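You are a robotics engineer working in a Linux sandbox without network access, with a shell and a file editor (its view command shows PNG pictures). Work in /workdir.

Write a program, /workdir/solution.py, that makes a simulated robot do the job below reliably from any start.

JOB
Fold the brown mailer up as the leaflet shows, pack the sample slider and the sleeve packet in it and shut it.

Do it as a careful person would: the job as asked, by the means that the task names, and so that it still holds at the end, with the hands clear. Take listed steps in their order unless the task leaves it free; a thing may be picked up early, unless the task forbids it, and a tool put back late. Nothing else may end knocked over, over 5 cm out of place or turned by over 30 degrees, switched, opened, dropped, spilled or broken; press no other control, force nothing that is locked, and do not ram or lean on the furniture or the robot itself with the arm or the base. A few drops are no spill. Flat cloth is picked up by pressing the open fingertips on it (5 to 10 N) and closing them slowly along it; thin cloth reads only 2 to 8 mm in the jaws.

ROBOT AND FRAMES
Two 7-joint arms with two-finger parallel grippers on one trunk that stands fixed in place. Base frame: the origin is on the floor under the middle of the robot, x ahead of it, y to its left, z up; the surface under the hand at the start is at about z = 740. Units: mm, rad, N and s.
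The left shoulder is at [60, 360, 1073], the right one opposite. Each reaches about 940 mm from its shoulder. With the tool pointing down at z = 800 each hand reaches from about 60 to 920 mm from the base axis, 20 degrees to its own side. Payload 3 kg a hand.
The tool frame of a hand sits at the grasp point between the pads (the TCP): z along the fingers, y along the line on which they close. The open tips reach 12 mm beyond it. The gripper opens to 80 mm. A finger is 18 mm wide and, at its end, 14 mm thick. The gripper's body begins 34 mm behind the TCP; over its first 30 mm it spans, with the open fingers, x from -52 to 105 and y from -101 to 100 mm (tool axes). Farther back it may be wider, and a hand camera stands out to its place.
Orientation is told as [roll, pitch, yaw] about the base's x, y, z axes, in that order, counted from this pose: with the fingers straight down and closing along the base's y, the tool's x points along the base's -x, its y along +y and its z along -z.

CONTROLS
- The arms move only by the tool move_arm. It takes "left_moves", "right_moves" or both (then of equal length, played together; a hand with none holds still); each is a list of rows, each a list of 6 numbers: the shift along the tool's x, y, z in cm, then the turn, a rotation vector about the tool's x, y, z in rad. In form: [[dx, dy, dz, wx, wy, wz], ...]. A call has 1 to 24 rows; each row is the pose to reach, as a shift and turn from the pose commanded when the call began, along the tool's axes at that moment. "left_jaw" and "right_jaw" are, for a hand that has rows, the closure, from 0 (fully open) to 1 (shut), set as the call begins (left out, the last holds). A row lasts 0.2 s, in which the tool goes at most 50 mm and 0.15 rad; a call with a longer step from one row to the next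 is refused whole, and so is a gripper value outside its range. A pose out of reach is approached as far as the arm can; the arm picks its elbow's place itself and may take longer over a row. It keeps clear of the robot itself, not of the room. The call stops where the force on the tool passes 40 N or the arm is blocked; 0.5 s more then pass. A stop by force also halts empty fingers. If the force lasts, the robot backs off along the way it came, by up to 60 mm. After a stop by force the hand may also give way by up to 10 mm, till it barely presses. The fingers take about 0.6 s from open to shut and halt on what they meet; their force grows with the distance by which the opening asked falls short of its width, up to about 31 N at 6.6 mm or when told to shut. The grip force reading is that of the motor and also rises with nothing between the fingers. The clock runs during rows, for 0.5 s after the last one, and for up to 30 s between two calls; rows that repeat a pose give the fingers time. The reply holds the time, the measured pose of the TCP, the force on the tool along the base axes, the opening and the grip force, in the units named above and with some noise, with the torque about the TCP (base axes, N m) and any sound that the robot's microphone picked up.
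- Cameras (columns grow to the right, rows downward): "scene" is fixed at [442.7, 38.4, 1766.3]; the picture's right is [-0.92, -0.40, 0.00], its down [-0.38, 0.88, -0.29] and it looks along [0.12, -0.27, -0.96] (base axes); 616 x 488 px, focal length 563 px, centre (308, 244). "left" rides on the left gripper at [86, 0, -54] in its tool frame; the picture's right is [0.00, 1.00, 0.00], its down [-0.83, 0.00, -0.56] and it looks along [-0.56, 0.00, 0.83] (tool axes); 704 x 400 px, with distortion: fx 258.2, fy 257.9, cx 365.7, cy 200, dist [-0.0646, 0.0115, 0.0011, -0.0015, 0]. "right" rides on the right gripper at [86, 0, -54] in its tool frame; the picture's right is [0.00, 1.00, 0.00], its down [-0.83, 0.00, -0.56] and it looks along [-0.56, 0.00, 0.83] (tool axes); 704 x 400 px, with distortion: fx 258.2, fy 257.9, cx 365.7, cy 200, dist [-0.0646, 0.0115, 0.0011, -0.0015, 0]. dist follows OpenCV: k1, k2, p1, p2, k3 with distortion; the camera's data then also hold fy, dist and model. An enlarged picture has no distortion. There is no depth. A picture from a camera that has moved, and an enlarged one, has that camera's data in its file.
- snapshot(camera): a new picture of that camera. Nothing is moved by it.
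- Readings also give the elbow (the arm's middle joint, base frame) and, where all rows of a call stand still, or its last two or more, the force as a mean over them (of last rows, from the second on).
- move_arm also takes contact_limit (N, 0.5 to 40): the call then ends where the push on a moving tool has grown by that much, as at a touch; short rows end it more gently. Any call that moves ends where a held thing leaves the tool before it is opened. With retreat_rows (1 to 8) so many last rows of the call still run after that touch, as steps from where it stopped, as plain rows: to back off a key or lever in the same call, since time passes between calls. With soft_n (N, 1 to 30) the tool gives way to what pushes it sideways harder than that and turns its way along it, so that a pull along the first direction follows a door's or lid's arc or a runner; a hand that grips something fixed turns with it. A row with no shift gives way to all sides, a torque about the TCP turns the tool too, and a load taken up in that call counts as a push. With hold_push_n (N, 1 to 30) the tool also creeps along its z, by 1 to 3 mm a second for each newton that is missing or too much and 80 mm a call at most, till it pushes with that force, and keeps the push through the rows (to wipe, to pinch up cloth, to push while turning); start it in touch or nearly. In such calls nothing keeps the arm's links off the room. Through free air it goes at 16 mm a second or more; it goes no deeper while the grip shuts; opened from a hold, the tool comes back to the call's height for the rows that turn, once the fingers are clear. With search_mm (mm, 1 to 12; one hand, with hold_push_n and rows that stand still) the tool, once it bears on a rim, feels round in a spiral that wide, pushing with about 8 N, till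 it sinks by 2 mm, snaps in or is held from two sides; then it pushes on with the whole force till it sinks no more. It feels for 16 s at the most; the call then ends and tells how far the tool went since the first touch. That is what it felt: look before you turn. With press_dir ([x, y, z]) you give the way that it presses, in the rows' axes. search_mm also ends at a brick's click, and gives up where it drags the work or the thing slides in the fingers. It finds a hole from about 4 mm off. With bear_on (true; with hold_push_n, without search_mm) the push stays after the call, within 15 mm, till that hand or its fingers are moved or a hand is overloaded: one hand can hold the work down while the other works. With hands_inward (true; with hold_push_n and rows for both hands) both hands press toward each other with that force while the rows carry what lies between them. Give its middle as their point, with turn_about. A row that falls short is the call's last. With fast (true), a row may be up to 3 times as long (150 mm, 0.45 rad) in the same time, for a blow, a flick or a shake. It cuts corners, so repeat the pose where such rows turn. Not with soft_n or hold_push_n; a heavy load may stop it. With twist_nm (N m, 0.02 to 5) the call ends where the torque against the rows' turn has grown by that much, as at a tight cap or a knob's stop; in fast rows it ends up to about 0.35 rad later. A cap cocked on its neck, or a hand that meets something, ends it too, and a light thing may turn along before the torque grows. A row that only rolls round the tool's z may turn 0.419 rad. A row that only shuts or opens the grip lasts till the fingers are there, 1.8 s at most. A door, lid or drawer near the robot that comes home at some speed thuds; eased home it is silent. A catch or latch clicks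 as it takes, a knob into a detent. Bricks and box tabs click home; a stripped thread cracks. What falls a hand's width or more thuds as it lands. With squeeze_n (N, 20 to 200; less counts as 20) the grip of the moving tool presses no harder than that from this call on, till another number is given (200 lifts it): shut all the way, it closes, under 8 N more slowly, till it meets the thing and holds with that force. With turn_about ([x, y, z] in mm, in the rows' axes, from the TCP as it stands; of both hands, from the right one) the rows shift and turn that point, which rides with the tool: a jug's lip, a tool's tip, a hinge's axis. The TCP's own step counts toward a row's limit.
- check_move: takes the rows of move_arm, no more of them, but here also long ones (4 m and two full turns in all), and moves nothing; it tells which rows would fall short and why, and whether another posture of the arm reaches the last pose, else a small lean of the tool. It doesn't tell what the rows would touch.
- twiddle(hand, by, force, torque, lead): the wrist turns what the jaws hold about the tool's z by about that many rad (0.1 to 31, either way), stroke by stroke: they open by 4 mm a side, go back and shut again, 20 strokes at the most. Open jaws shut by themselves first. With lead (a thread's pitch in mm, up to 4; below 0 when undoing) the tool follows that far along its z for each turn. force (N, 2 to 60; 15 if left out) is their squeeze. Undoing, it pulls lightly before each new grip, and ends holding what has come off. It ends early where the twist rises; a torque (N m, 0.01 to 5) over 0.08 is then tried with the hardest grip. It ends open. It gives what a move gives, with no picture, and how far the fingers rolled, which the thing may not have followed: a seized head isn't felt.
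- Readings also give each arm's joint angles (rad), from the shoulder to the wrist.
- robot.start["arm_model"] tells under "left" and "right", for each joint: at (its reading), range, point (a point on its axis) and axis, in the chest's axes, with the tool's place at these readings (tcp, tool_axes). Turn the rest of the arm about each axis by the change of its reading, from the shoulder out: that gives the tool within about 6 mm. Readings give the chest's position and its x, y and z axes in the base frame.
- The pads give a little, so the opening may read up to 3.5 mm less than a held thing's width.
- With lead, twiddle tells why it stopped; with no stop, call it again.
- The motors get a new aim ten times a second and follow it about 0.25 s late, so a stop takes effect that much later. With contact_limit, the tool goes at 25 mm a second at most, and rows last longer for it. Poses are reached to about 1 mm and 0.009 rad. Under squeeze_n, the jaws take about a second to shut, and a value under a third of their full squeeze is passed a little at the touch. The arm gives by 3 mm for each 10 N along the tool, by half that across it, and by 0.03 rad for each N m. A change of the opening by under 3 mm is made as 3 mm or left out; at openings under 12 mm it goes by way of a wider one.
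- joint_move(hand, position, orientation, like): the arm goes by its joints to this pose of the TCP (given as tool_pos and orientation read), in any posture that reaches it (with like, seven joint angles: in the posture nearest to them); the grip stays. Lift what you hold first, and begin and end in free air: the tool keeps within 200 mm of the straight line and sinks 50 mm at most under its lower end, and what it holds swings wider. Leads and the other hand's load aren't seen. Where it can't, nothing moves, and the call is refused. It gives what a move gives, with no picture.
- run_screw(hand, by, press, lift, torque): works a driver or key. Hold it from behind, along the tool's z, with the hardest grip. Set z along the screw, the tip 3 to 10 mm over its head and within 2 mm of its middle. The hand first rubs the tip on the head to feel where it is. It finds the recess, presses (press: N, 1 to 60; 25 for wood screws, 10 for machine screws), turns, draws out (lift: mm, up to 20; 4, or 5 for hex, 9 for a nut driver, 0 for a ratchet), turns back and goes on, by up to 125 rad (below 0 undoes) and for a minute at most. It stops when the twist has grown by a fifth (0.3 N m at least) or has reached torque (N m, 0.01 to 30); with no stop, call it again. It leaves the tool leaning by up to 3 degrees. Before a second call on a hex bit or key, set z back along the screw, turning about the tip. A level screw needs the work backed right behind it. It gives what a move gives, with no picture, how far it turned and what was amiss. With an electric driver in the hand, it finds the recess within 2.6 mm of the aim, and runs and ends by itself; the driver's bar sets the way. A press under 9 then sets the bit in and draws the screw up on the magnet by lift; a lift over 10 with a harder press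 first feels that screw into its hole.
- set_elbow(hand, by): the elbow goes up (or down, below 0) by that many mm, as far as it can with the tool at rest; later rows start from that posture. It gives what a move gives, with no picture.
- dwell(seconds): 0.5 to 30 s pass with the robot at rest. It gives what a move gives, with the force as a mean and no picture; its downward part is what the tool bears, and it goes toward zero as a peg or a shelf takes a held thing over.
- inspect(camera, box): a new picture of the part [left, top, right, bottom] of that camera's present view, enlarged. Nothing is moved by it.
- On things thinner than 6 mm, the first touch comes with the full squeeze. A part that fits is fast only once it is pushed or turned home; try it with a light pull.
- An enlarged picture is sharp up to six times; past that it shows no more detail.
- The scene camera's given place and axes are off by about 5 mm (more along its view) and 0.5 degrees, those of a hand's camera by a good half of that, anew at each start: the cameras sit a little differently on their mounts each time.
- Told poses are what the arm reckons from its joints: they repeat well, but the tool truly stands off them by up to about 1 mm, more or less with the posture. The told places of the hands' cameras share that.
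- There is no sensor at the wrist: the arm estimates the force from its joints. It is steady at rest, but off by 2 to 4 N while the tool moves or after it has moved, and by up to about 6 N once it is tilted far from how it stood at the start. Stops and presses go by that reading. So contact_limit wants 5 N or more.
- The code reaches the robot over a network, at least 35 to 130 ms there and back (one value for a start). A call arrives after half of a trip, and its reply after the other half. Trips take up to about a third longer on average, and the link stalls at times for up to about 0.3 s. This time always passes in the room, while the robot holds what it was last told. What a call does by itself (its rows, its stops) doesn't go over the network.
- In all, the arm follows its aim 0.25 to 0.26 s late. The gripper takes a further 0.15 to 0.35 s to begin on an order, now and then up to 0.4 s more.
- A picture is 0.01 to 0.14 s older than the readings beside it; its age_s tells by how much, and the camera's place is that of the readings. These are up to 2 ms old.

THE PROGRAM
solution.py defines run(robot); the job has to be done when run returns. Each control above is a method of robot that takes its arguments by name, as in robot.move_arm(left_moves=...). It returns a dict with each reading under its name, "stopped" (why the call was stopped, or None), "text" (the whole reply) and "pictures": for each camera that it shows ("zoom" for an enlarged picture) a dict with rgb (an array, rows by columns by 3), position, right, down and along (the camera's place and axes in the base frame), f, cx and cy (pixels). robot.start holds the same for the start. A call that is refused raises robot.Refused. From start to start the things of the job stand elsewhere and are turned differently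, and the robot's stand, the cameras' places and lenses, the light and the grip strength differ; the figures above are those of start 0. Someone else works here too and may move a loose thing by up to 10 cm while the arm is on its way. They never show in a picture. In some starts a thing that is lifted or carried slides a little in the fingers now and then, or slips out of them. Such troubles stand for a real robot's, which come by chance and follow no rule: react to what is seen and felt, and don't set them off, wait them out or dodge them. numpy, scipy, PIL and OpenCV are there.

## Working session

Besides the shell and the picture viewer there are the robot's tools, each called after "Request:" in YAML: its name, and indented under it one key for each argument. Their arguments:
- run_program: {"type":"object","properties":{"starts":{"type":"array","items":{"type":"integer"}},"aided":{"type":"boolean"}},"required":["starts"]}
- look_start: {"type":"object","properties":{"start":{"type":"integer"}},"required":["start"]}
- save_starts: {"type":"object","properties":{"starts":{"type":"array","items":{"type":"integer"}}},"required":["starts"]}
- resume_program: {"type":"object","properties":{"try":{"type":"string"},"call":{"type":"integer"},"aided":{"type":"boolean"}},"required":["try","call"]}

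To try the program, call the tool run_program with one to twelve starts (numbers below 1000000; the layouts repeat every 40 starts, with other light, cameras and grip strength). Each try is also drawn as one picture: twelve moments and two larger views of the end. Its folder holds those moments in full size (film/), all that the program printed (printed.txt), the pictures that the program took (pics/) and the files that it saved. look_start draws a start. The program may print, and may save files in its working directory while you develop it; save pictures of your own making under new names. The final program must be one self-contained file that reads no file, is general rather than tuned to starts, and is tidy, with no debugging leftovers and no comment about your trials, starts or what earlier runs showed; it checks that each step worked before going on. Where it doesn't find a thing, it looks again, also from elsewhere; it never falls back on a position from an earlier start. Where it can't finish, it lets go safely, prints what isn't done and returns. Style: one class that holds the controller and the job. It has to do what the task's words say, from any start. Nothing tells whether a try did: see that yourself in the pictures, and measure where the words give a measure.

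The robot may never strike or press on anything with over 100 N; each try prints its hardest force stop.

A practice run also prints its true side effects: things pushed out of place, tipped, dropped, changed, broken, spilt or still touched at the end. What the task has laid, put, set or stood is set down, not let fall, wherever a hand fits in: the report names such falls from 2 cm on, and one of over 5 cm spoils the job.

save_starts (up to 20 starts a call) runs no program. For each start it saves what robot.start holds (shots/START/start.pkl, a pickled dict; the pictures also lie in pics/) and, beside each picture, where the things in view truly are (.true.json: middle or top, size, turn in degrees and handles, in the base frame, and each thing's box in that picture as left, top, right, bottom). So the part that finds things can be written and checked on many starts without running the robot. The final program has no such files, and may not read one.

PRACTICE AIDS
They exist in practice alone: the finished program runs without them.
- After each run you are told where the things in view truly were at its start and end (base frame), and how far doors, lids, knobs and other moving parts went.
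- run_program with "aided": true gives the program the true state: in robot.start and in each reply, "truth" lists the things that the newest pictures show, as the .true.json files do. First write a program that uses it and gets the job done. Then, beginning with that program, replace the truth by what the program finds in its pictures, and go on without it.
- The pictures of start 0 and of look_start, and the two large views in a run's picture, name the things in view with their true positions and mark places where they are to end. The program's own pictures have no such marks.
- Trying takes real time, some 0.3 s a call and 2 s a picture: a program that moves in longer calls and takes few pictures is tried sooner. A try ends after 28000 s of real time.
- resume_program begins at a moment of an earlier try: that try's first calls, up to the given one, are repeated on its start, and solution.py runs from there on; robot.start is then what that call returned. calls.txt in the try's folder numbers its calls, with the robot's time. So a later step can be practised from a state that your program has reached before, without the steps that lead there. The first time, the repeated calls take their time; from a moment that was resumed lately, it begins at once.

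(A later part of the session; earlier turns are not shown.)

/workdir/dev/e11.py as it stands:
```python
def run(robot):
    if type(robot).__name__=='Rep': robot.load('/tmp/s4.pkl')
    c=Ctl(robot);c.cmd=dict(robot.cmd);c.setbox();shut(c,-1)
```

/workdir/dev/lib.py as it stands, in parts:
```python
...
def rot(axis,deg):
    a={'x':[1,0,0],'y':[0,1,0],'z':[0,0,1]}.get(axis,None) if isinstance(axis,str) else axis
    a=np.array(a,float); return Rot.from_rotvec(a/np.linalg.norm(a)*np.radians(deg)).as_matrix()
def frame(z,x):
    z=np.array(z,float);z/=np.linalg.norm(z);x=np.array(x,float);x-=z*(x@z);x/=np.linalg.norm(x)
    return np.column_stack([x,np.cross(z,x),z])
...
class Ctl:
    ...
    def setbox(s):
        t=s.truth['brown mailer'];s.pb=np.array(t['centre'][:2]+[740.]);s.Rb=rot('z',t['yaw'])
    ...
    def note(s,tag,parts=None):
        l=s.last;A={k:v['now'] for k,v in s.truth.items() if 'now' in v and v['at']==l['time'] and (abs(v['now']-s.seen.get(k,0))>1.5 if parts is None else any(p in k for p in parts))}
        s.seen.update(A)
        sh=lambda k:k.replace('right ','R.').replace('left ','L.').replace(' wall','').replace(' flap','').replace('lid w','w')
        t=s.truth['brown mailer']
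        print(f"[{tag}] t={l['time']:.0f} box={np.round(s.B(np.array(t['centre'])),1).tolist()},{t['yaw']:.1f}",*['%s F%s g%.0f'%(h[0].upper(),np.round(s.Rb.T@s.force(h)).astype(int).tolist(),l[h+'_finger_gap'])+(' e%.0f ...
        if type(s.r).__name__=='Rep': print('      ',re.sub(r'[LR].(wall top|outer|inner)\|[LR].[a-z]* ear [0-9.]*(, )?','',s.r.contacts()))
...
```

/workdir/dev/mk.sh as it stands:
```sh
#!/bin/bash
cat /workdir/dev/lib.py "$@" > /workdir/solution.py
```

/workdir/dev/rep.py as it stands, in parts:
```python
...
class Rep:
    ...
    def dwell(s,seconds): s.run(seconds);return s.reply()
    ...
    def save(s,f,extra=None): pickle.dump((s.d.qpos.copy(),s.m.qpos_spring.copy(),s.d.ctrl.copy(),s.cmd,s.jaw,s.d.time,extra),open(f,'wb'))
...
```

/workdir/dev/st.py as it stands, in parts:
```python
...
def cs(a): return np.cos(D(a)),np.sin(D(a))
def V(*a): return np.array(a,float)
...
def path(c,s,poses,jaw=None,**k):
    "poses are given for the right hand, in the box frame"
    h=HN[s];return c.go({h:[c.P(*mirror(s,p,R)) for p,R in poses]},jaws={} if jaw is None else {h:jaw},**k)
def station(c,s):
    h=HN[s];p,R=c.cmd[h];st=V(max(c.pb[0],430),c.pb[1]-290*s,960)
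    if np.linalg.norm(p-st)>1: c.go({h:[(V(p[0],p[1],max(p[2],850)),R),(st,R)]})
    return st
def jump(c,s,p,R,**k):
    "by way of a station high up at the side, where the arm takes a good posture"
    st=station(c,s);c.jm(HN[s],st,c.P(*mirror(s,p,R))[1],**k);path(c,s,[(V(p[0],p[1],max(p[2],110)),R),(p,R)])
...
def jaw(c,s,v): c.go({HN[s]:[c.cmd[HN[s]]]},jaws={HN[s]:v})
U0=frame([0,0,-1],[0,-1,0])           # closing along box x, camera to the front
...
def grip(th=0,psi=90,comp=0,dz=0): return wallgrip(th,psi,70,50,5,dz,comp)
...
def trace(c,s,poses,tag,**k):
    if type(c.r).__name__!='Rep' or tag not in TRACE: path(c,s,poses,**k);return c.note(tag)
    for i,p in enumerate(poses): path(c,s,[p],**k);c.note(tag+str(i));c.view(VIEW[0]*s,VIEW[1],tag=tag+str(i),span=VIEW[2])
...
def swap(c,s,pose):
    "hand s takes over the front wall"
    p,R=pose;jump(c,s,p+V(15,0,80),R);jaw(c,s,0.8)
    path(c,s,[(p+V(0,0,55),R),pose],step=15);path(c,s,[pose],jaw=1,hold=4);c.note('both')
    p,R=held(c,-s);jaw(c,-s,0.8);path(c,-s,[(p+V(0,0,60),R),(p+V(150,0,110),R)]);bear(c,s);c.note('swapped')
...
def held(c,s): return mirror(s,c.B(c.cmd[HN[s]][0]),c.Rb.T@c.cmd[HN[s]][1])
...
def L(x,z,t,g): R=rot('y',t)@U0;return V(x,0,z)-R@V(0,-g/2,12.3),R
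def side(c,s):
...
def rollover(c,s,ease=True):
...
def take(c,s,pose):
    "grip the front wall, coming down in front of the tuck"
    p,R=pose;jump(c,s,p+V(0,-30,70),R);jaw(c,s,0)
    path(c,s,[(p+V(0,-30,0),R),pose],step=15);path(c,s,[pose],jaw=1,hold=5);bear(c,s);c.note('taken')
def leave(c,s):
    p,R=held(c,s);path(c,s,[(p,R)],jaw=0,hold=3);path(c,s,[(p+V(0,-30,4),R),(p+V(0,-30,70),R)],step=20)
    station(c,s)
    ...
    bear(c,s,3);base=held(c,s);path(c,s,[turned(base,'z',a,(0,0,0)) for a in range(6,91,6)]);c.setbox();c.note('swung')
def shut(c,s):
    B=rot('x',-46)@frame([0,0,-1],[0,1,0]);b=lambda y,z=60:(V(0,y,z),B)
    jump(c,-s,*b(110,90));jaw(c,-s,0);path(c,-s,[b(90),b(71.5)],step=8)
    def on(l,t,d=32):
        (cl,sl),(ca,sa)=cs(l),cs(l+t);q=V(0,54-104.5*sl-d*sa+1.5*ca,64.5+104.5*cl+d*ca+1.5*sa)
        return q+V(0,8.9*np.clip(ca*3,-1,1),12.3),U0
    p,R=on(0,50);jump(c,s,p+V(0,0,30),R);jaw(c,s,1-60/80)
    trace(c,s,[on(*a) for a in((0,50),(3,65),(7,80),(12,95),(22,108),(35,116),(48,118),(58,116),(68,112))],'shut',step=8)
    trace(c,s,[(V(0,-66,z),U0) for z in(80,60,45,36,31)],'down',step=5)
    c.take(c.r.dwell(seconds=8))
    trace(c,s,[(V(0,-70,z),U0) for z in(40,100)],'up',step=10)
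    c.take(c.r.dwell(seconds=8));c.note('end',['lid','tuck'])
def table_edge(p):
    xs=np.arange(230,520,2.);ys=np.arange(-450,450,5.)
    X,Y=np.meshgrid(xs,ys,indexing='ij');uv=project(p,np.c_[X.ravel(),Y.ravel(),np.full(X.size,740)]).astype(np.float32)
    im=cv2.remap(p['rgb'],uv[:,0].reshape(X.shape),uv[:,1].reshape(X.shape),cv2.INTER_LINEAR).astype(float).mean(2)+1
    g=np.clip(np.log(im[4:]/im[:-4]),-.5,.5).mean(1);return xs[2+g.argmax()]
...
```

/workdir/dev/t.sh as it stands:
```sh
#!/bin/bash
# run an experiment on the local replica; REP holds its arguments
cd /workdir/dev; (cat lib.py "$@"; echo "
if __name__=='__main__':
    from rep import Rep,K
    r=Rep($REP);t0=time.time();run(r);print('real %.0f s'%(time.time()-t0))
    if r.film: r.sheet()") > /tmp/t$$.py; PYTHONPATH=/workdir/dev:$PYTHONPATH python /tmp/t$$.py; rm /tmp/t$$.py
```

View /tmp/rep.png

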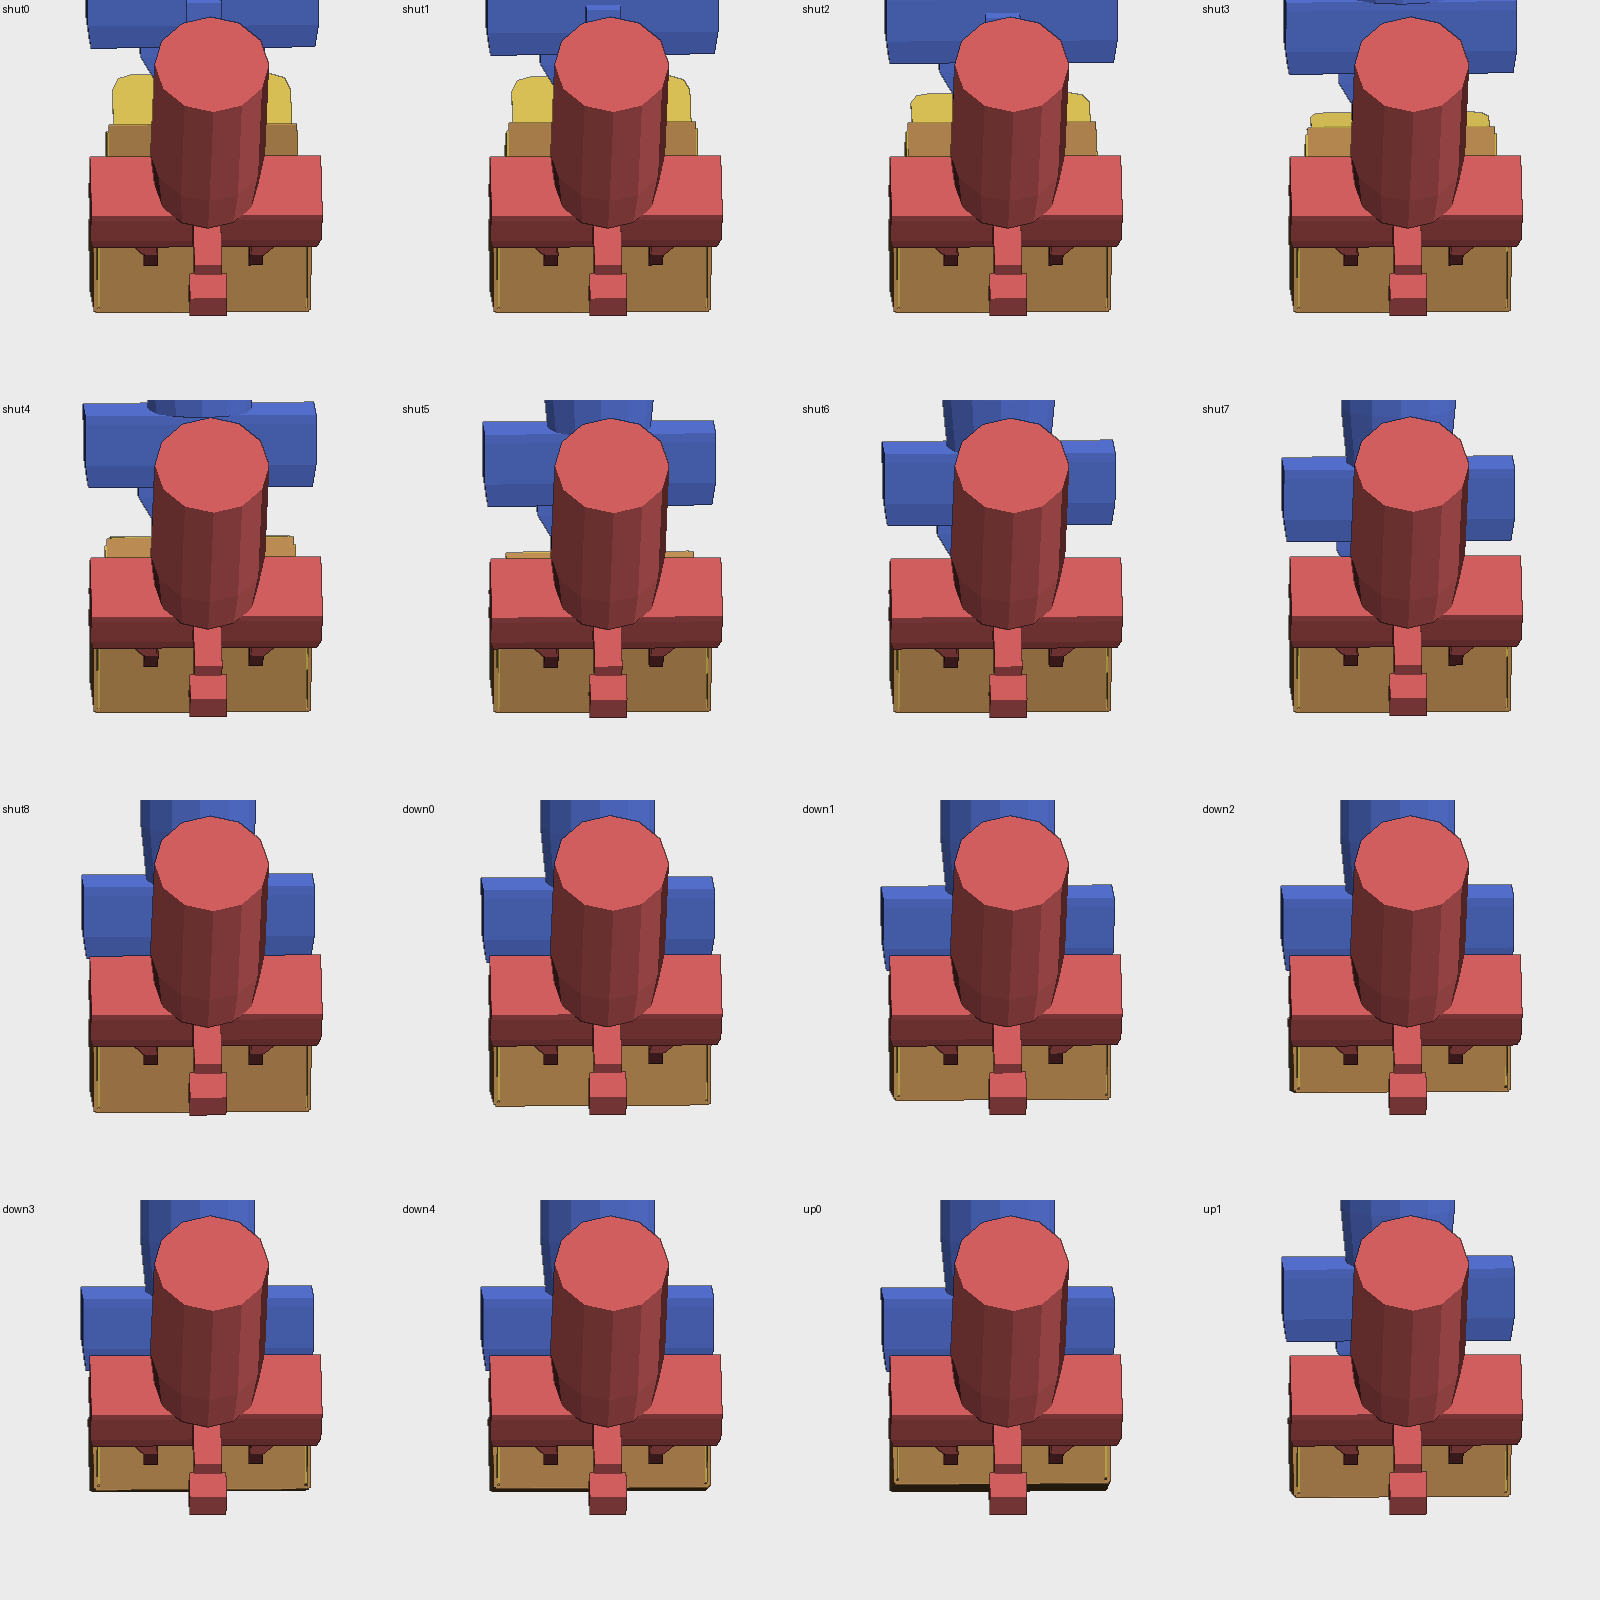

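```bash
cd /workdir/dev; python - <<'E'
s=open('st.py').read()
a=s.index('def shut(c,s):');b=s.index('def table_edge(p):')
s=s[:a]+'''DD=float(os.environ.get('DD',30))
def shut(c,s):
    B=rot('x',-50)@frame([0,0,-1],[0,1,0]);b=lambda y,z=58:(V(0,y,z),B)
    jump(c,-s,*b(120,90));jaw(c,-s,0);path(c,-s,[b(95),b(73)],step=8);c.note('stop')
    def on(l,t):
        (cl,sl),(ca,sa)=cs(l),cs(l+t);e=8.9*np.sign(ca);d=DD+8.9+e
        return V(0,56-104.5*sl-d*sa+1.5*ca+e,64.5+104.5*cl+d*ca+1.5*sa+12.3),U0
    p,R=on(0,45);jump(c,s,p+V(0,0,30),R);jaw(c,s,1-60/80)
    trace(c,s,[on(*a) for a in((0,45),(0,65),(0,89),(2,100),(10,108),(22,112),(35,114),(48,114),(58,112),(68,108))],'shut',step=8)
    trace(c,s,[(V(0,-68,z),U0) for z in(75,60,45,36,31)],'down',step=5)
    c.take(c.r.dwell(seconds=8))
    trace(c,s,[(V(0,-70,z),U0) for z in(40,100)],'up',step=10)
    c.take(c.r.dwell(seconds=8));c.note('end',['lid','tuck'])
'''+s[b:]
open('st.py','w').write(s)
E
export REP="k=K*1.1,mu=0.45,pad=0.8"; TRACE="shut down up" VIEW="(0,5,350)" ./t.sh st.py e11.py
```

```text
[stop] t=365 box=[0.0, -4.1, 1.5],-178.0 L F[0, 0, 0] g80 R F[0, 0, 0] g80 front=82 back=83 lid=2 tuck=44 R.front ear=90 R.back ear=90 R.outer=89 R.wall top=73 R.inner=99 R.wing=90 L.front ear=90 L.back ear=90 L.outer=89 L.wall top=73 L.inner=99 L.wing=90
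       R.tipa|back 1.0, R.tipb|back 0.9
[shut0] t=372 box=[0.0, -4.1, 1.8],-178.0 L F[0, -1, 2] g60 R F[0, 1, 0] g80 lid=-2 tuck=59
       R.tipa|back 0.5, R.tipb|back 0.5, L.tipa|tuck flap 1.1, L.tipb|tuck flap 1.1
[shut1] t=373 box=[0.0, -4.1, 1.5],-178.0 L F[0, -1, 2] g60 R F[0, 0, 0] g80 tuck=75
       R.tipa|back 0.6, R.tipb|back 0.6, L.tipa|tuck flap 1.2, L.tipb|tuck flap 1.2, 
[shut2] t=374 box=[0.0, -4.1, 1.6],-178.0 L F[0, -1, 3] g60 R F[0, 1, 0] g80 tuck=95
       R.tipa|back 0.6, R.tipb|back 0.6, L.tipa|tuck flap 1.5, L.tipb|tuck flap 1.4, 
[shut3] t=375 box=[0.0, -4.1, 1.6],-178.0 L F[0, -1, 3] g60 R F[0, 1, 0] g80 lid=-0 tuck=102
       R.tipa|back 0.4, R.tipb|back 0.4, L.tipa|tuck flap 1.6, L.tipb|tuck flap 1.6, 
[shut4] t=376 box=[0.0, -4.1, 1.6],-178.0 L F[0, -1, 3] g60 R F[0, 1, 0] g80 lid=7 tuck=106
       R.tipa|back 0.4, R.tipb|back 0.4, L.tipa|tuck flap 1.6, L.tipb|tuck flap 1.6, 
[shut5] t=377 box=[0.0, -4.1, 1.6],-178.0 L F[0, -1, 3] g60 R F[0, 1, 0] g80 lid=19 tuck=108
       R.tipa|back 0.4, R.tipb|back 0.4, L.tipa|tuck flap 1.6, L.tipb|tuck flap 1.6, 
[shut6] t=378 box=[0.0, -4.1, 1.5],-178.0 L F[0, -1, 2] g60 R F[0, 0, 0] g80 lid=31
       R.tipa|back 0.3, R.tipb|back 0.3, L.tipa|tuck flap 1.6, L.tipb|tuck flap 1.5, 
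[shut7] t=379 box=[0.0, -4.0, 1.5],-178.0 L F[0, -2, 2] g60 R F[0, 1, 0] g80 lid=44
       R.tipa|back 0.6, R.tipb|back 0.5, L.tipa|tuck flap 1.6, L.tipb|tuck flap 1.6, 
[shut8] t=380 box=[0.0, -3.9, 1.5],-178.0 L F[0, -2, 1] g60 R F[0, 1, 0] g80 lid=54
       R.tipa|back 0.4, R.tipb|back 0.4, L.tipa|tuck flap 1.2, L.tipb|tuck flap 1.2, 
[shut9] t=381 box=[0.0, -3.9, 1.5],-178.0 L F[0, -2, 2] g60 R F[0, 1, 0] g80 lid=64 tuck=106
       R.tipa|back 0.5, R.tipb|back 0.4, L.tipa|tuck flap 1.1, L.tipb|tuck flap 1.0, R.inner|R.lid wing 0.5, L.inner|L.lid wing 0.5
[down0] t=383 box=[0.0, -3.9, 1.5],-178.0 L F[0, -1, 1] g60 R F[0, 0, 0] g80 lid=72 tuck=89 R.wing=92 L.wing=92
       R.tipa|back 0.5, R.tipb|back 0.4, L.tipa|tuck flap 1.1, L.tipb|tuck flap 1.0, R.inner|R.lid wing 0.5, L.inner|L.lid wing 0.5, 
[down1] t=384 box=[0.1, -4.0, 2.9],-178.0 L F[0, -6, 42] g60 R F[0, 0, 0] g80 
       L.tipa|front 20.8, L.tipb|front 20.6, R.tipa|back 0.2, R.tipb|back 0.2, L.tipa|tuck flap 1.2, L.tipb|tuck flap 1.1, R.inner|R.lid wing 0.5, L.inner|L.lid wing 0.5, 
[down2] t=385 box=[0.1, -4.3, 6.6],-178.0 L F[0, -17, 81] g60 R F[0, 0, 0] g80 
       L.tipa|tuck flap 0.9, L.tipb|tuck flap 1.6, R.inner|R.lid wing 0.5, L.inner|L.lid wing 0.5, 
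[down3] t=386 box=[0.1, -4.9, 10.6],-178.0 L F[0, -29, 103] g60 R F[0, 0, 0] g80 
       L.tipa|tuck flap 0.4, L.tipb|tuck flap 2.1, R.inner|R.lid wing 0.5, L.inner|L.lid wing 0.5, L.palm|tuck flap 1.3
[down4] t=386 box=[0.1, -5.0, 11.2],-178.1 L F[0, -31, 116] g60 R F[0, 0, 0] g80 
       L.palm|tuck flap 5.5, L.tipb|tuck flap 2.0, R.inner|R.lid wing 0.5, L.inner|L.lid wing 0.5, 
[up0] t=395 box=[0.1, -5.0, 11.0],-178.1 L F[0, -24, 91] g60 R F[0, 0, 0] g80 
       L.palm|tuck flap 5.6, L.tipb|tuck flap 2.1, R.inner|R.lid wing 0.3, L.inner|L.lid wing 0.5, 
[up1] t=397 box=[0.1, -3.7, 1.8],-178.0 L F[0, -1, 1] g60 R F[0, 1, 0] g80 lid=62 tuck=84 R.wing=90 L.wing=90
       L.palm|tuck flap 2.4, L.tipb|tuck flap 2.1, R.inner|R.lid wing 0.5, L.inner|L.lid wing 0.5, R.tipa|back 0.3, R.tipb|back 0.7, L.tipa|tuck flap 0.3
[end] t=405 box=[0.1, -3.7, 1.7],-178.0 L F[0, -1, 1] g60 R F[0, 1, 0] g80 lid=62 tuck=84 R.wing=90 L.wing=90
       R.tipa|back 0.3, R.tipb|back 0.7, L.tipa|tuck flap 0.4, L.tipb|tuck flap 0.8, 
real 11 s
```

View /tmp/rep.png

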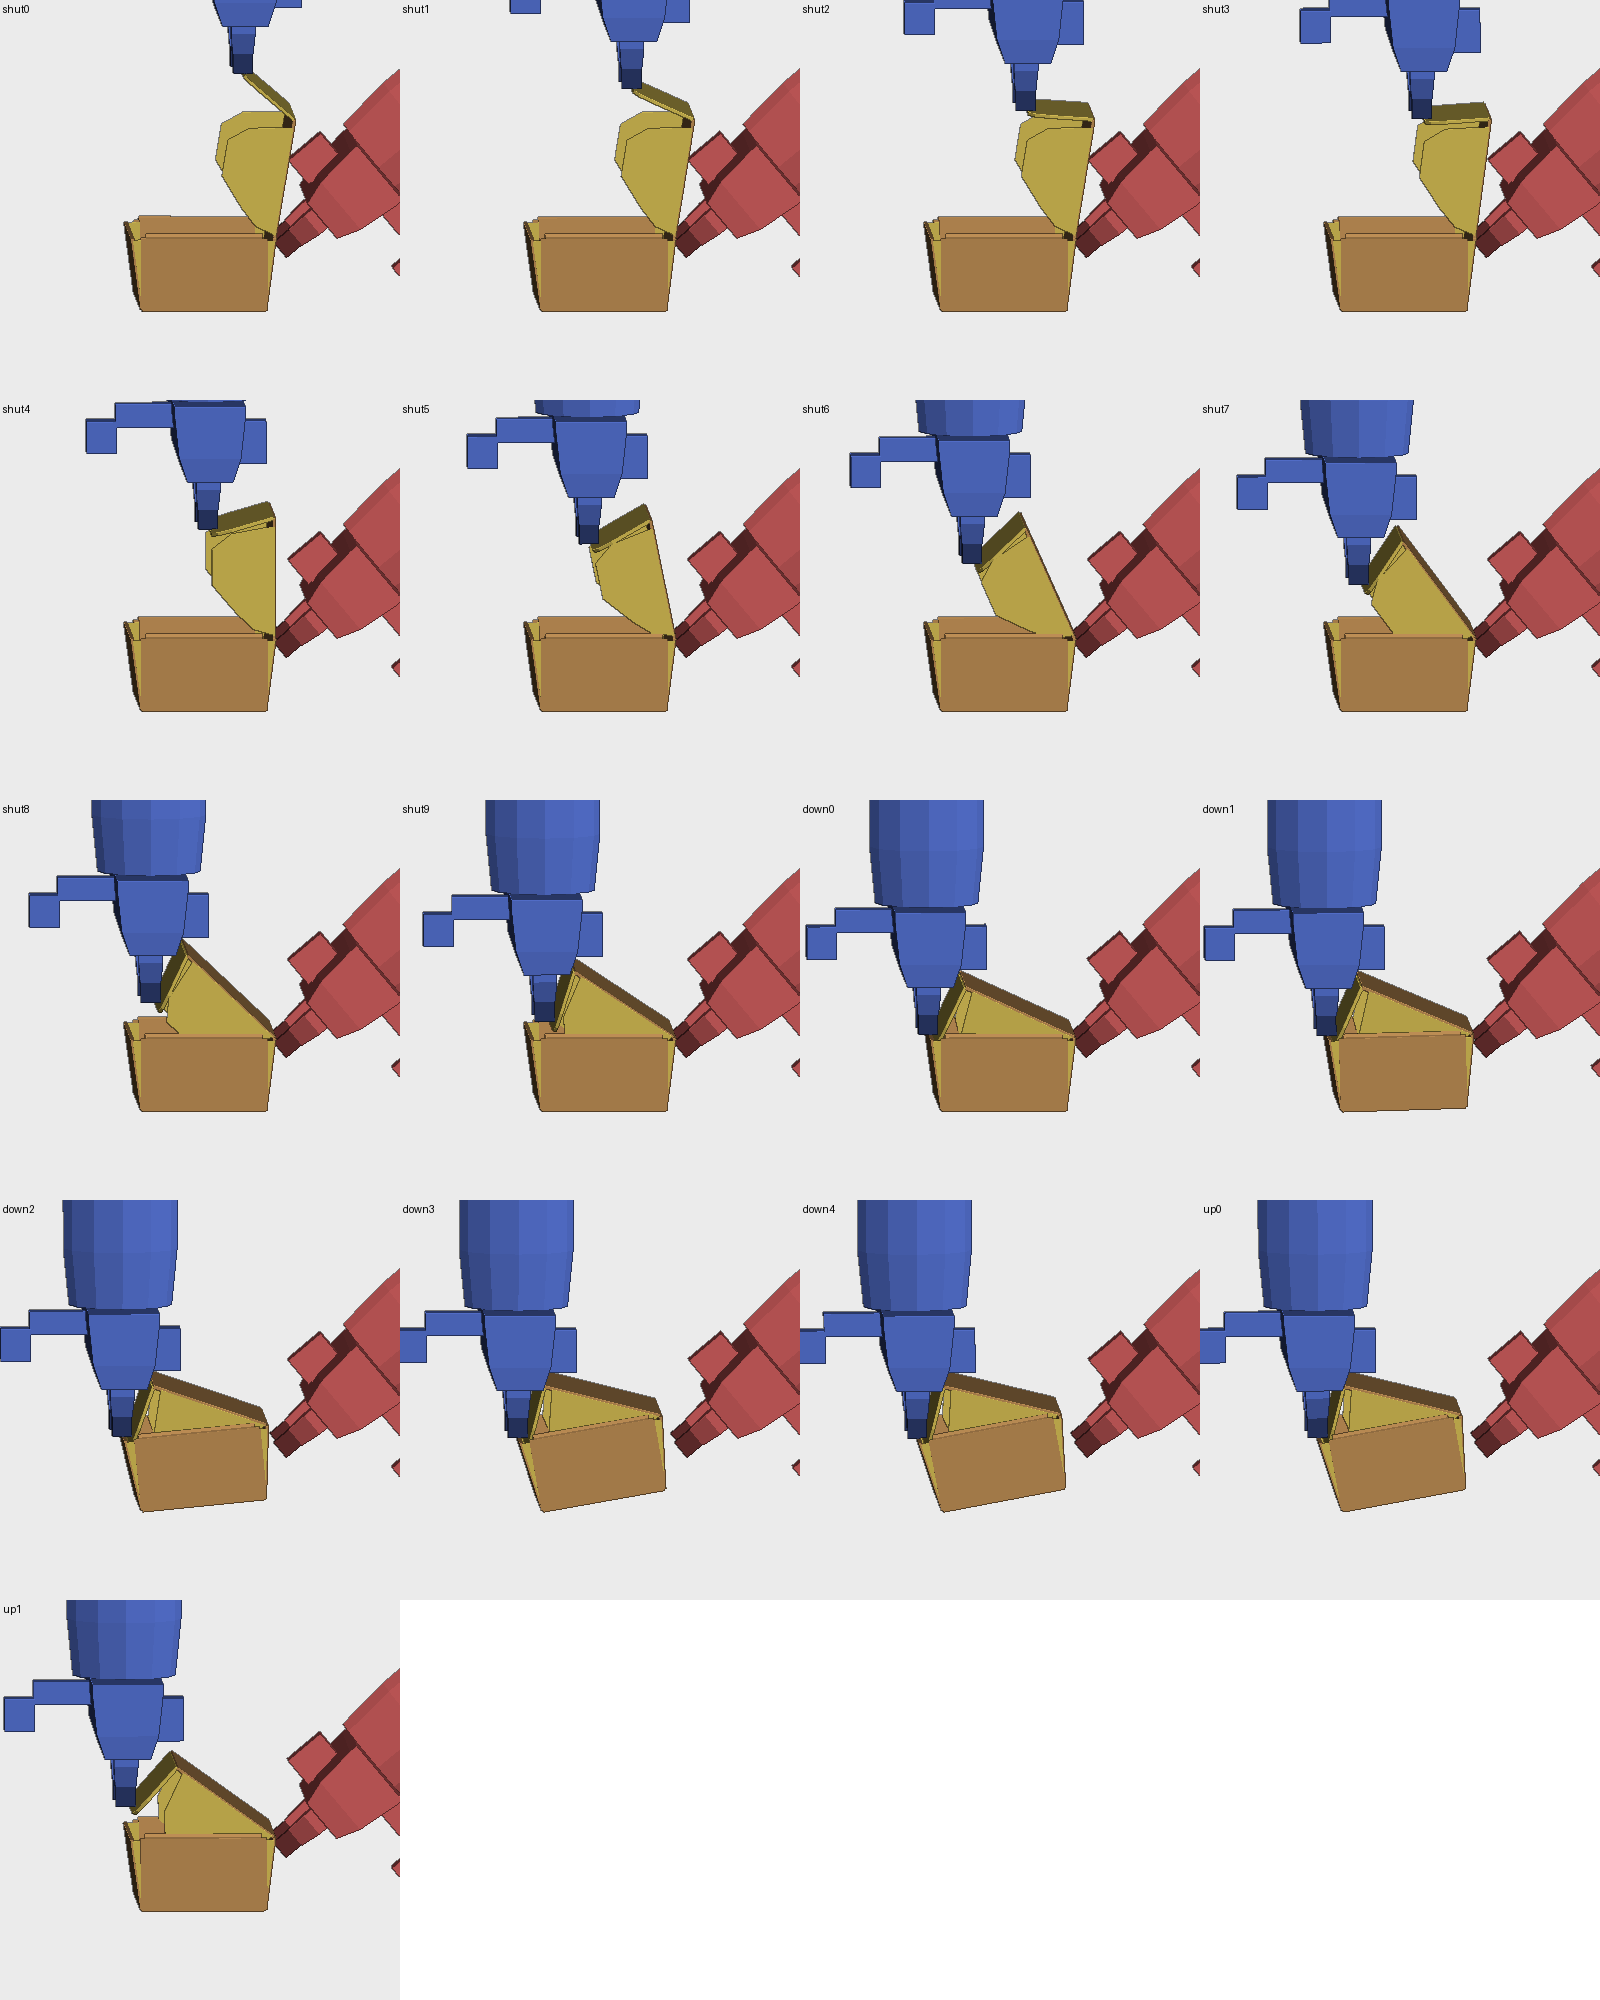

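```bash
cd /workdir/dev; python - <<'E'
s=open('st.py').read()
a=s.index('DD=float');b=s.index('def table_edge(p):')
s=s[:a]+'''DD=float(os.environ.get('DD',32))
def shut(c,s):
    B=rot('x',-50)@frame([0,0,-1],[0,1,0]);b=lambda y,z=57:(V(0,y,z),B)
    jump(c,-s,*b(120,90));jaw(c,-s,0);path(c,-s,[b(95),b(70.8)],step=8);c.note('stop')
    def on(l,t,d=DD,off=1.5):
        (cl,sl),(ca,sa)=cs(l),cs(l+t);R=rot('x',-np.clip((140-l-t)*.42,0,38))@U0
        return V(0,54-104.5*sl-d*sa+off*ca,64.5+104.5*cl+d*ca+off*sa)-R@V(-8.9,0,12.3),R
    p,R=on(0,45,off=25);jump(c,s,p+V(0,0,30),R);jaw(c,s,1-60/80)
    trace(c,s,[on(0,45,off=20)]+[on(*a) for a in((8,47),(16,58),(18,75),(18,92),(20,106),(32,112),(45,113),(56,112),(63,108),(69,104))],'shut',step=8)
    p,R=held(c,s)
    trace(c,s,[(p+V(0,-14,2),R),(p+V(0,-18,60),R),(V(0,-28,135),R)],'off',step=8)
    trace(c,s,[(V(0,-33,z),U0) for z in(100,88,80,76)],'down',step=5)
    c.take(c.r.dwell(seconds=8))
    trace(c,s,[(V(0,-33,z),U0) for z in(130,)],'up',step=10)
    c.take(c.r.dwell(seconds=8));c.note('end',['lid','tuck'])
'''+s[b:]
open('st.py','w').write(s)
E
export REP="k=K*1.1,mu=0.45,pad=0.8"; TRACE="shut down up off" VIEW="(0,5,350)" ./t.sh st.py e11.py; python -c "
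from PIL import Image;i=Image.open('/tmp/rep.png');i.resize((i.width*5//8,i.height*5//8)).save('/tmp/rep.png')"
```

```text
[stop] t=365 box=[0.0, -6.2, 1.5],-178.0 L F[0, 0, 0] g80 R F[0, 0, 0] g80 front=82 back=83 lid=2 tuck=44 R.front ear=90 R.back ear=90 R.outer=89 R.wall top=73 R.inner=99 R.wing=90 L.front ear=90 L.back ear=90 L.outer=89 L.wall top=73 L.inner=99 L.wing=90
       R.tipa|back 0.2, R.tipb|back 0.2
[shut0] t=372 box=[0.0, -6.1, 1.5],-178.0 L F[0, 0, 0] g60 R F[0, 0, 0] g80 
       
[shut1] t=374 box=[0.0, -6.2, 1.5],-178.0 L F[0, 0, 2] g60 R F[0, 0, 0] g80 lid=15 tuck=48
       R.tipa|back 0.2, L.tipa|tuck flap 0.7, L.tipb|tuck flap 0.7, R.tipb|back 0.2
[shut2] t=375 box=[0.0, -6.2, 1.5],-178.0 L F[0, -1, 2] g60 R F[0, 0, 0] g80 lid=23 tuck=57
       L.tipa|tuck flap 0.9, L.tipb|tuck flap 1.0, 
[shut3] t=376 box=[0.0, -6.2, 1.5],-178.0 L F[0, -1, 3] g60 R F[0, 0, 0] g80 lid=25 tuck=72
       L.tipa|tuck flap 1.5, L.tipb|tuck flap 1.5, 
[shut4] t=377 box=[0.0, -6.2, 1.7],-178.0 L F[0, -2, 4] g60 R F[0, 1, 0] g80 tuck=87
       L.tipa|tuck flap 2.0, L.tipb|tuck flap 1.9, R.tipa|back 0.4, R.tipb|back 0.4
[shut5] t=378 box=[0.0, -6.2, 1.9],-178.0 L F[0, -2, 4] g60 R F[0, 1, 0] g80 lid=27 tuck=100
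       R.tipa|back 0.6, R.tipb|back 0.6, L.tipa|tuck flap 2.2, L.tipb|tuck flap 2.2, 
[shut6] t=379 box=[0.0, -6.2, 2.0],-178.0 L F[0, -3, 3] g60 R F[0, 2, 0] g80 lid=39 tuck=105
       R.tipa|back 0.9, R.tipb|back 0.9, L.tipa|tuck flap 2.3, L.tipb|tuck flap 2.2, 
[shut7] t=380 box=[0.0, -6.0, 1.7],-178.0 L F[0, -3, 3] g60 R F[0, 1, 0] g80 lid=51
       R.tipa|back 1.0, R.tipb|back 0.9, L.tipa|tuck flap 2.2, L.tipb|tuck flap 2.2, 
[shut8] t=381 box=[0.1, -5.6, 1.5],-178.0 L F[0, -2, 2] g60 R F[0, 2, 0] g80 lid=61
       R.tipa|back 1.3, R.tipb|back 1.4, L.tipa|tuck flap 3.0, L.tipb|tuck flap 2.0, R.inner|R.lid wing 0.5, L.inner|L.lid wing 0.5
[shut9] t=382 box=[0.1, -5.6, 1.5],-178.0 L F[0, -2, 2] g60 R F[0, 2, 0] g80 lid=68 tuck=102 L.wing=92
       R.tipa|back 0.9, R.tipb|back 0.9, L.tipa|tuck flap 1.6, L.tipb|tuck flap 1.5, L.inner|L.lid wing 0.5, R.inner|R.lid wing 0.5, 
[shut10] t=383 box=[0.1, -5.6, 1.5],-178.0 L F[0, -2, 2] g60 R F[0, 2, 0] g80 lid=74 tuck=98 R.wing=92
       R.tipa|back 0.9, R.tipb|back 0.9, L.tipa|tuck flap 1.5, L.tipb|tuck flap 1.4, R.inner|R.lid wing 0.5, L.inner|L.lid wing 0.5, 
[off0] t=384 box=[0.1, -6.2, 1.5],-178.0 L F[0, 0, 0] g60 R F[0, 0, 0] g80 tuck=88
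       R.tipa|back 0.9, R.tipb|back 0.9, L.tipa|tuck flap 1.3, L.tipb|tuck flap 1.2, R.inner|R.lid wing 0.5, L.inner|L.lid wing 0.5, front|tuck flap 1.8
[off1] t=386 box=[0.1, -6.2, 1.5],-178.0 L F[0, 0, 0] g60 R F[0, 0, 0] g80 
       front|tuck flap 1.7, R.inner|R.lid wing 0.2, L.inner|L.lid wing 0.4, 
[off2] t=388 box=[0.1, -6.2, 1.5],-178.0 L F[0, 0, 0] g60 R F[0, 0, 0] g80 
       front|tuck flap 1.6, R.inner|R.lid wing 0.2, L.inner|L.lid wing 0.4, 
[down0] t=390 box=[0.1, -6.2, 1.5],-178.0 L F[0, -1, 3] g60 R F[0, 0, 0] g80 lid=84 L.wing=93
       front|tuck flap 3.7, R.inner|R.lid wing 0.6, L.inner|L.lid wing 0.6, R.tipa|back 0.5, R.tipb|back 0.5, L.tipa|lid 1.9, L.tipb|lid 1.9, 
[down1] t=391 box=[0.1, -6.2, 1.5],-178.0 L F[0, -2, 3] g60 R F[0, 0, 0] g80 lid=91 tuck=84 R.inner=101 L.inner=101
       front|tuck flap 3.1, L.tipa|lid 1.5, L.tipb|lid 1.5, R.tipa|back 0.3, R.tipb|back 0.3, R.inner|R.lid wing 0.6, L.inner|L.lid wing 0.6
[down2] t=392 box=[0.1, -6.1, 1.5],-178.0 L F[0, -2, 2] g60 R F[0, 1, 0] g80 lid=95 tuck=82 R.wing=94
       front|tuck flap 2.5, R.tipa|back 0.6, R.tipb|back 0.6, L.tipa|lid 1.4, L.tipb|lid 1.4, R.inner|R.lid wing 0.6, L.inner|L.lid wing 0.5, 
[down3] t=393 box=[0.1, -6.1, 1.5],-178.0 L F[0, -2, 3] g60 R F[0, 1, 0] g80 lid=98 tuck=80
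       front|tuck flap 2.2, R.tipa|back 0.8, R.tipb|back 0.8, R.inner|R.lid wing 0.5, L.inner|L.lid wing 0.5, L.tipa|lid 1.6, L.tipb|lid 1.6
[up0] t=402 box=[0.1, -6.3, 1.5],-178.0 L F[0, 0, 0] g60 R F[0, 0, 0] g80 
       front|tuck flap 1.2, R.tipa|back 0.4, R.tipb|back 0.5, L.tipa|lid 1.4, L.tipb|lid 1.4, R.inner|R.lid wing 0.5, L.inner|L.lid wing 0.5, 
[end] t=410 box=[0.1, -6.3, 1.5],-178.0 L F[0, 0, 0] g60 R F[0, 0, 0] g80 lid=98 tuck=80 R.wing=94 L.wing=94
       front|tuck flap 1.4, R.inner|R.lid wing 0.5, L.inner|L.lid wing 0.5, 
real 9 s
```

View /tmp/rep.png

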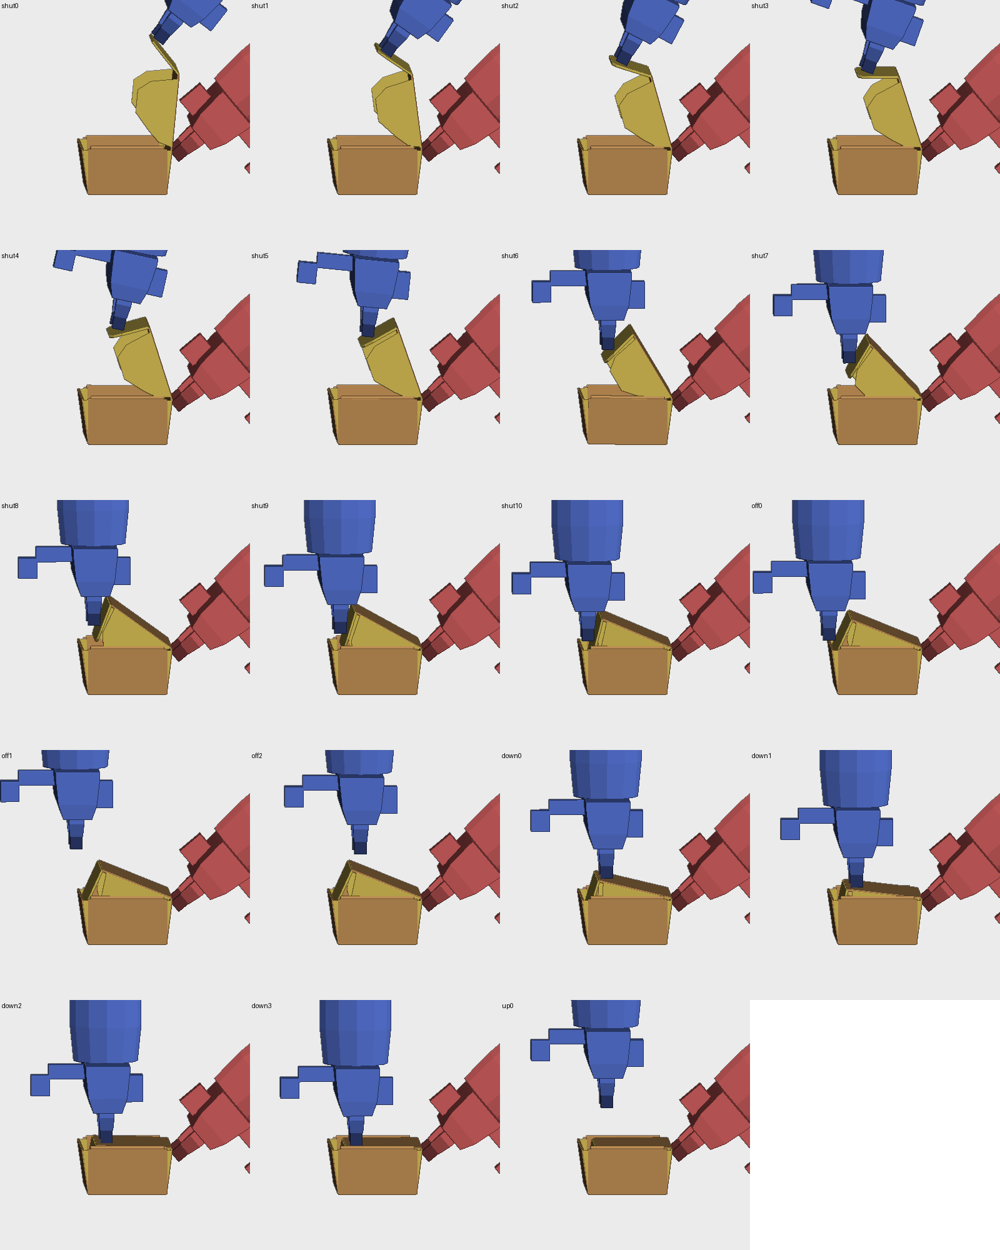

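```bash
cd /workdir/dev; cat > e13.py <<'E'
def run(robot):
    c=Ctl(robot);c.setbox();path(c,1,[L(95,100,0,9.8),L(200,130,0,9.8)]);c.note('left it')
    swap(c,1,grip());side(c,-1);rollover(c,-1,False);leave(c,1);station(c,-1)
    c.take(robot.dwell(seconds=1));c.note('all',[''])
E
./mk.sh st.py e13.py
```

```text
(no output)
```

Request:
resume_program:
  try: "runs/041_start6"
  call: 142
  aided: true

```text
start 6: the program ran to its end; ended at 376 s after 39 calls; force stops 0; side effects: none; picture: runs/042_start6/film.png
truly, at the start (base frame, mm): brown mailer middle [496.0, 14.0, 741.0], turned 90.0 degrees; sample slider middle [631.0, 370.0, 749.0], turned -123.0 degrees; brown mailer inside top [492.0, 14.0, 743.0], turned 90.0 degrees; sleeve packet middle [674.0, -159.0, 749.0], turned -146.0 degrees; brown mailer left front ear middle [580.0, -100.0, 741.0], turned to -0.0 degrees (shut 90.0, open 0.0); brown mailer left wall top middle [496.0, -146.0, 741.0], turned to 0.0 degrees (shut 90.0, open 0.0); brown mailer left inner wall middle [496.0, -180.0, 741.0], turned to 0.0 degrees (shut 90.0, open 0.0); brown mailer left outer wall middle [496.0, -111.0, 741.0], turned to -0.0 degrees (shut 90.0, open 0.0); brown mailer front wall middle [581.0, 14.0, 741.0], turned to 0.0 degrees (shut 90.0, open 0.0); brown mailer left back ear middle [412.0, -100.0, 741.0], turned to 0.0 degrees (shut 90.0, open 0.0); brown mailer right inner wall middle [496.0, 208.0, 741.0], turned to 0.0 degrees (shut 90.0, open 0.0); brown mailer right wall top middle [496.0, 174.0, 741.0], turned to 0.0 degrees (shut 90.0, open 0.0); brown mailer right front ear middle [580.0, 128.0, 741.0], turned to -0.0 degrees (shut 90.0, open 0.0); brown mailer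 right outer wall middle [496.0, 139.0, 741.0], turned to -0.0 degrees (shut 90.0, open 0.0); brown mailer back wall middle [410.0, 14.0, 741.0], turned to -0.0 degrees (shut 90.0, open 0.0); brown mailer right back ear middle [412.0, 128.0, 741.0], turned to -0.0 degrees (shut 90.0, open 0.0)
truly, at the end (base frame, mm): brown mailer middle [424.0, -3.0, 741.0], turned -90.0 degrees; sample slider middle [631.0, 370.0, 749.0], turned -123.0 degrees; brown mailer inside top [428.0, -3.0, 743.0], turned -90.0 degrees; sleeve packet middle [674.0, -159.0, 749.0], turned -146.0 degrees; brown mailer left lid wing middle [480.0, 103.0, 857.0], turned to -0.1 degrees (shut 90.0, open 0.0); brown mailer right lid wing middle [480.0, -108.0, 857.0], turned to -1.2 degrees (shut 90.0, open 0.0); brown mailer left wall top middle [424.0, 88.0, 805.0], turned to 81.0 degrees (shut 90.0, open 0.0); brown mailer right wall top middle [425.0, -93.0, 805.0], turned to 80.4 degrees (shut 90.0, open 0.0); brown mailer left outer wall middle [424.0, 91.0, 773.0], turned to 89.6 degrees (shut 90.0, open 0.0); brown mailer right outer wall middle [425.0, -96.0, 773.0], turned to 89.6 degrees (shut 90.0, open 0.0); brown mailer left inner wall middle [424.0, 84.0, 775.0], turned to 98.2 degrees (shut 90.0, open 0.0); brown mailer left back ear middle [455.0, 88.0, 772.0], turned to 89.5 degrees (shut 90.0, open 0.0); brown mailer right inner wall middle [425.0, -89.0, 775.0], turned to 98.8 degrees (shut 90.0, open 0.0); brown mailer left front ear middle [394.0, 87.0, 772.0], turned to 89.5 degrees (shut 90.0, open 0.0); brown mailer tuck flap middle [481.0, -3.0, 937.0], turned to 0.1 degrees (shut 90.0, open 0.0); brown mailer lid middle [480.0, -3.0, 857.0], turned to -0.1 degrees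 (shut 90.0, open 0.0)
truly, parts that move: brown mailer left front ear turns from 90 (shut) to 0 (open) degrees: -0 at the start, -0 to 93.8 on the way, 89.5 at the end; brown mailer left wall top turns from 90 (shut) to 0 (open) degrees: 0 at the start, 0 to 99 on the way, 81 at the end; brown mailer left inner wall turns from 90 (shut) to 0 (open) degrees: 0 at the start, 0 to 110.1 on the way, 98.2 at the end; brown mailer left outer wall turns from 90 (shut) to 0 (open) degrees: -0 at the start, -0 to 90.5 on the way, 89.6 at the end; brown mailer front wall turns from 90 (shut) to 0 (open) degrees: 0 at the start, 0 to 90.2 on the way, 90.2 at the end; brown mailer left back ear turns from 90 (shut) to 0 (open) degrees: 0 at the start, 0 to 93.9 on the way, 89.5 at the end; brown mailer right inner wall turns from 90 (shut) to 0 (open) degrees: 0 at the start, 0 to 111.1 on the way, 98.8 at the end; brown mailer right wall top turns from 90 (shut) to 0 (open) degrees: 0 at the start, 0 to 80.4 on the way, 80.4 at the end
[left it] t=301 box=[0.0, 0.0, 2.0],-90.0 L F[-2, 0, 12] g3 e244 R F[-1, 2, 0] g24 e-360 R.wall top=80 R.inner=99 R.outer=90 L.front ear=92 front=89 L.back ear=91 back=88
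[both] t=314 box=[0.0, 0.0, 2.0],-90.0 L F[0, 1, 11] g3 e245 R F[0, 0, 0] g3 e-237 R.front ear=90
[swapped] t=318 box=[0.0, 0.0, 1.0],-90.0 L F[3, 2, 0] g16 e350 R F[0, 1, 7] g3 e-236 
[rolled] t=326 box=[1.0, -0.0, 15.0],-90.0 L F[0, 1, 3] g80 e339 R F[-2, 1, -1] g3 e-263 
[under] t=329 box=[1.0, -0.0, 15.0],-90.0 L F[-2, -1, 2] g80 e284 R F[-2, 1, -2] g3 e-263 
[down] t=331 box=[0.0, 0.0, 2.0],-90.0 L F[-2, -1, 1] g80 e285 R F[2, -1, 10] g3 e-237 L.outer=9 L.wall top=4 L.inner=4
[lift] t=334 box=[0.0, 1.0, 2.0],-90.0 L F[-2, -1, 3] g80 e294 R F[1, -1, 11] g3 e-237 L.outer=90 L.wall top=7 L.inner=6
[loose] t=340 box=[0.0, 0.0, 2.0],-90.0 L F[1, -2, 2] g80 e359 R F[0, -1, 10] g3 e-237 L.wall top=1 L.inner=1
[roll] t=351 box=[0.0, 1.0, 1.0],-90.0 L F[2, 1, 3] g42 e218 R F[4, -1, 8] g3 e-237 L.wall top=99 L.inner=42
[g32] t=352 box=[-1.0, 1.0, 1.0],-90.0 L F[3, 1, 1] g32 e220 R F[2, -1, 9] g3 e-237 L.inner=51
[g22] t=354 box=[-1.0, 1.0, 2.0],-90.0 L F[1, 1, 1] g23 e223 R F[0, -1, 8] g3 e-237 L.front ear=89 L.back ear=90 L.wall top=97 L.inner=64
[g12] t=356 box=[-1.0, 1.0, 1.0],-90.0 L F[3, 0, 5] g16 e227 R F[-1, -1, 8] g3 e-237 L.wall top=75 L.inner=95
[shut] t=358 box=[0.0, 1.0, 1.0],-90.0 L F[-1, 1, 6] g9 e225 R F[2, 0, 7] g3 e-237 L.wall top=70 L.inner=110
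  NOTE ['heard: click, click']
[pressed] t=362 box=[0.0, 1.0, 1.0],-90.0 L F[-4, -1, 19] g10 e222 R F[1, 1, 6] g3 e-237 L.wall top=81 L.inner=99
[opened] t=364 box=[-1.0, 1.0, 2.0],-90.0 L F[1, 0, 0] g24 e224 R F[1, 0, 9] g3 e-237 
[left it] t=366 box=[-1.0, 1.0, 2.0],-90.0 L F[2, -1, 0] g24 e340 R F[2, 0, 8] g3 e-237 
[all] t=376 box=[0.0, 0.0, 1.0],-90.0 L F[2, -1, 1] g24 e413 R F[0, 1, -2] g80 e-417 R.wall top=80 R.inner=99 R.outer=90 L.front ear=90 R.front ear=90 L.outer=90 L.back ear=90 R.wing=-1 L.wall top=81 L.inner=98 L.wing=-0 tuck=0
```

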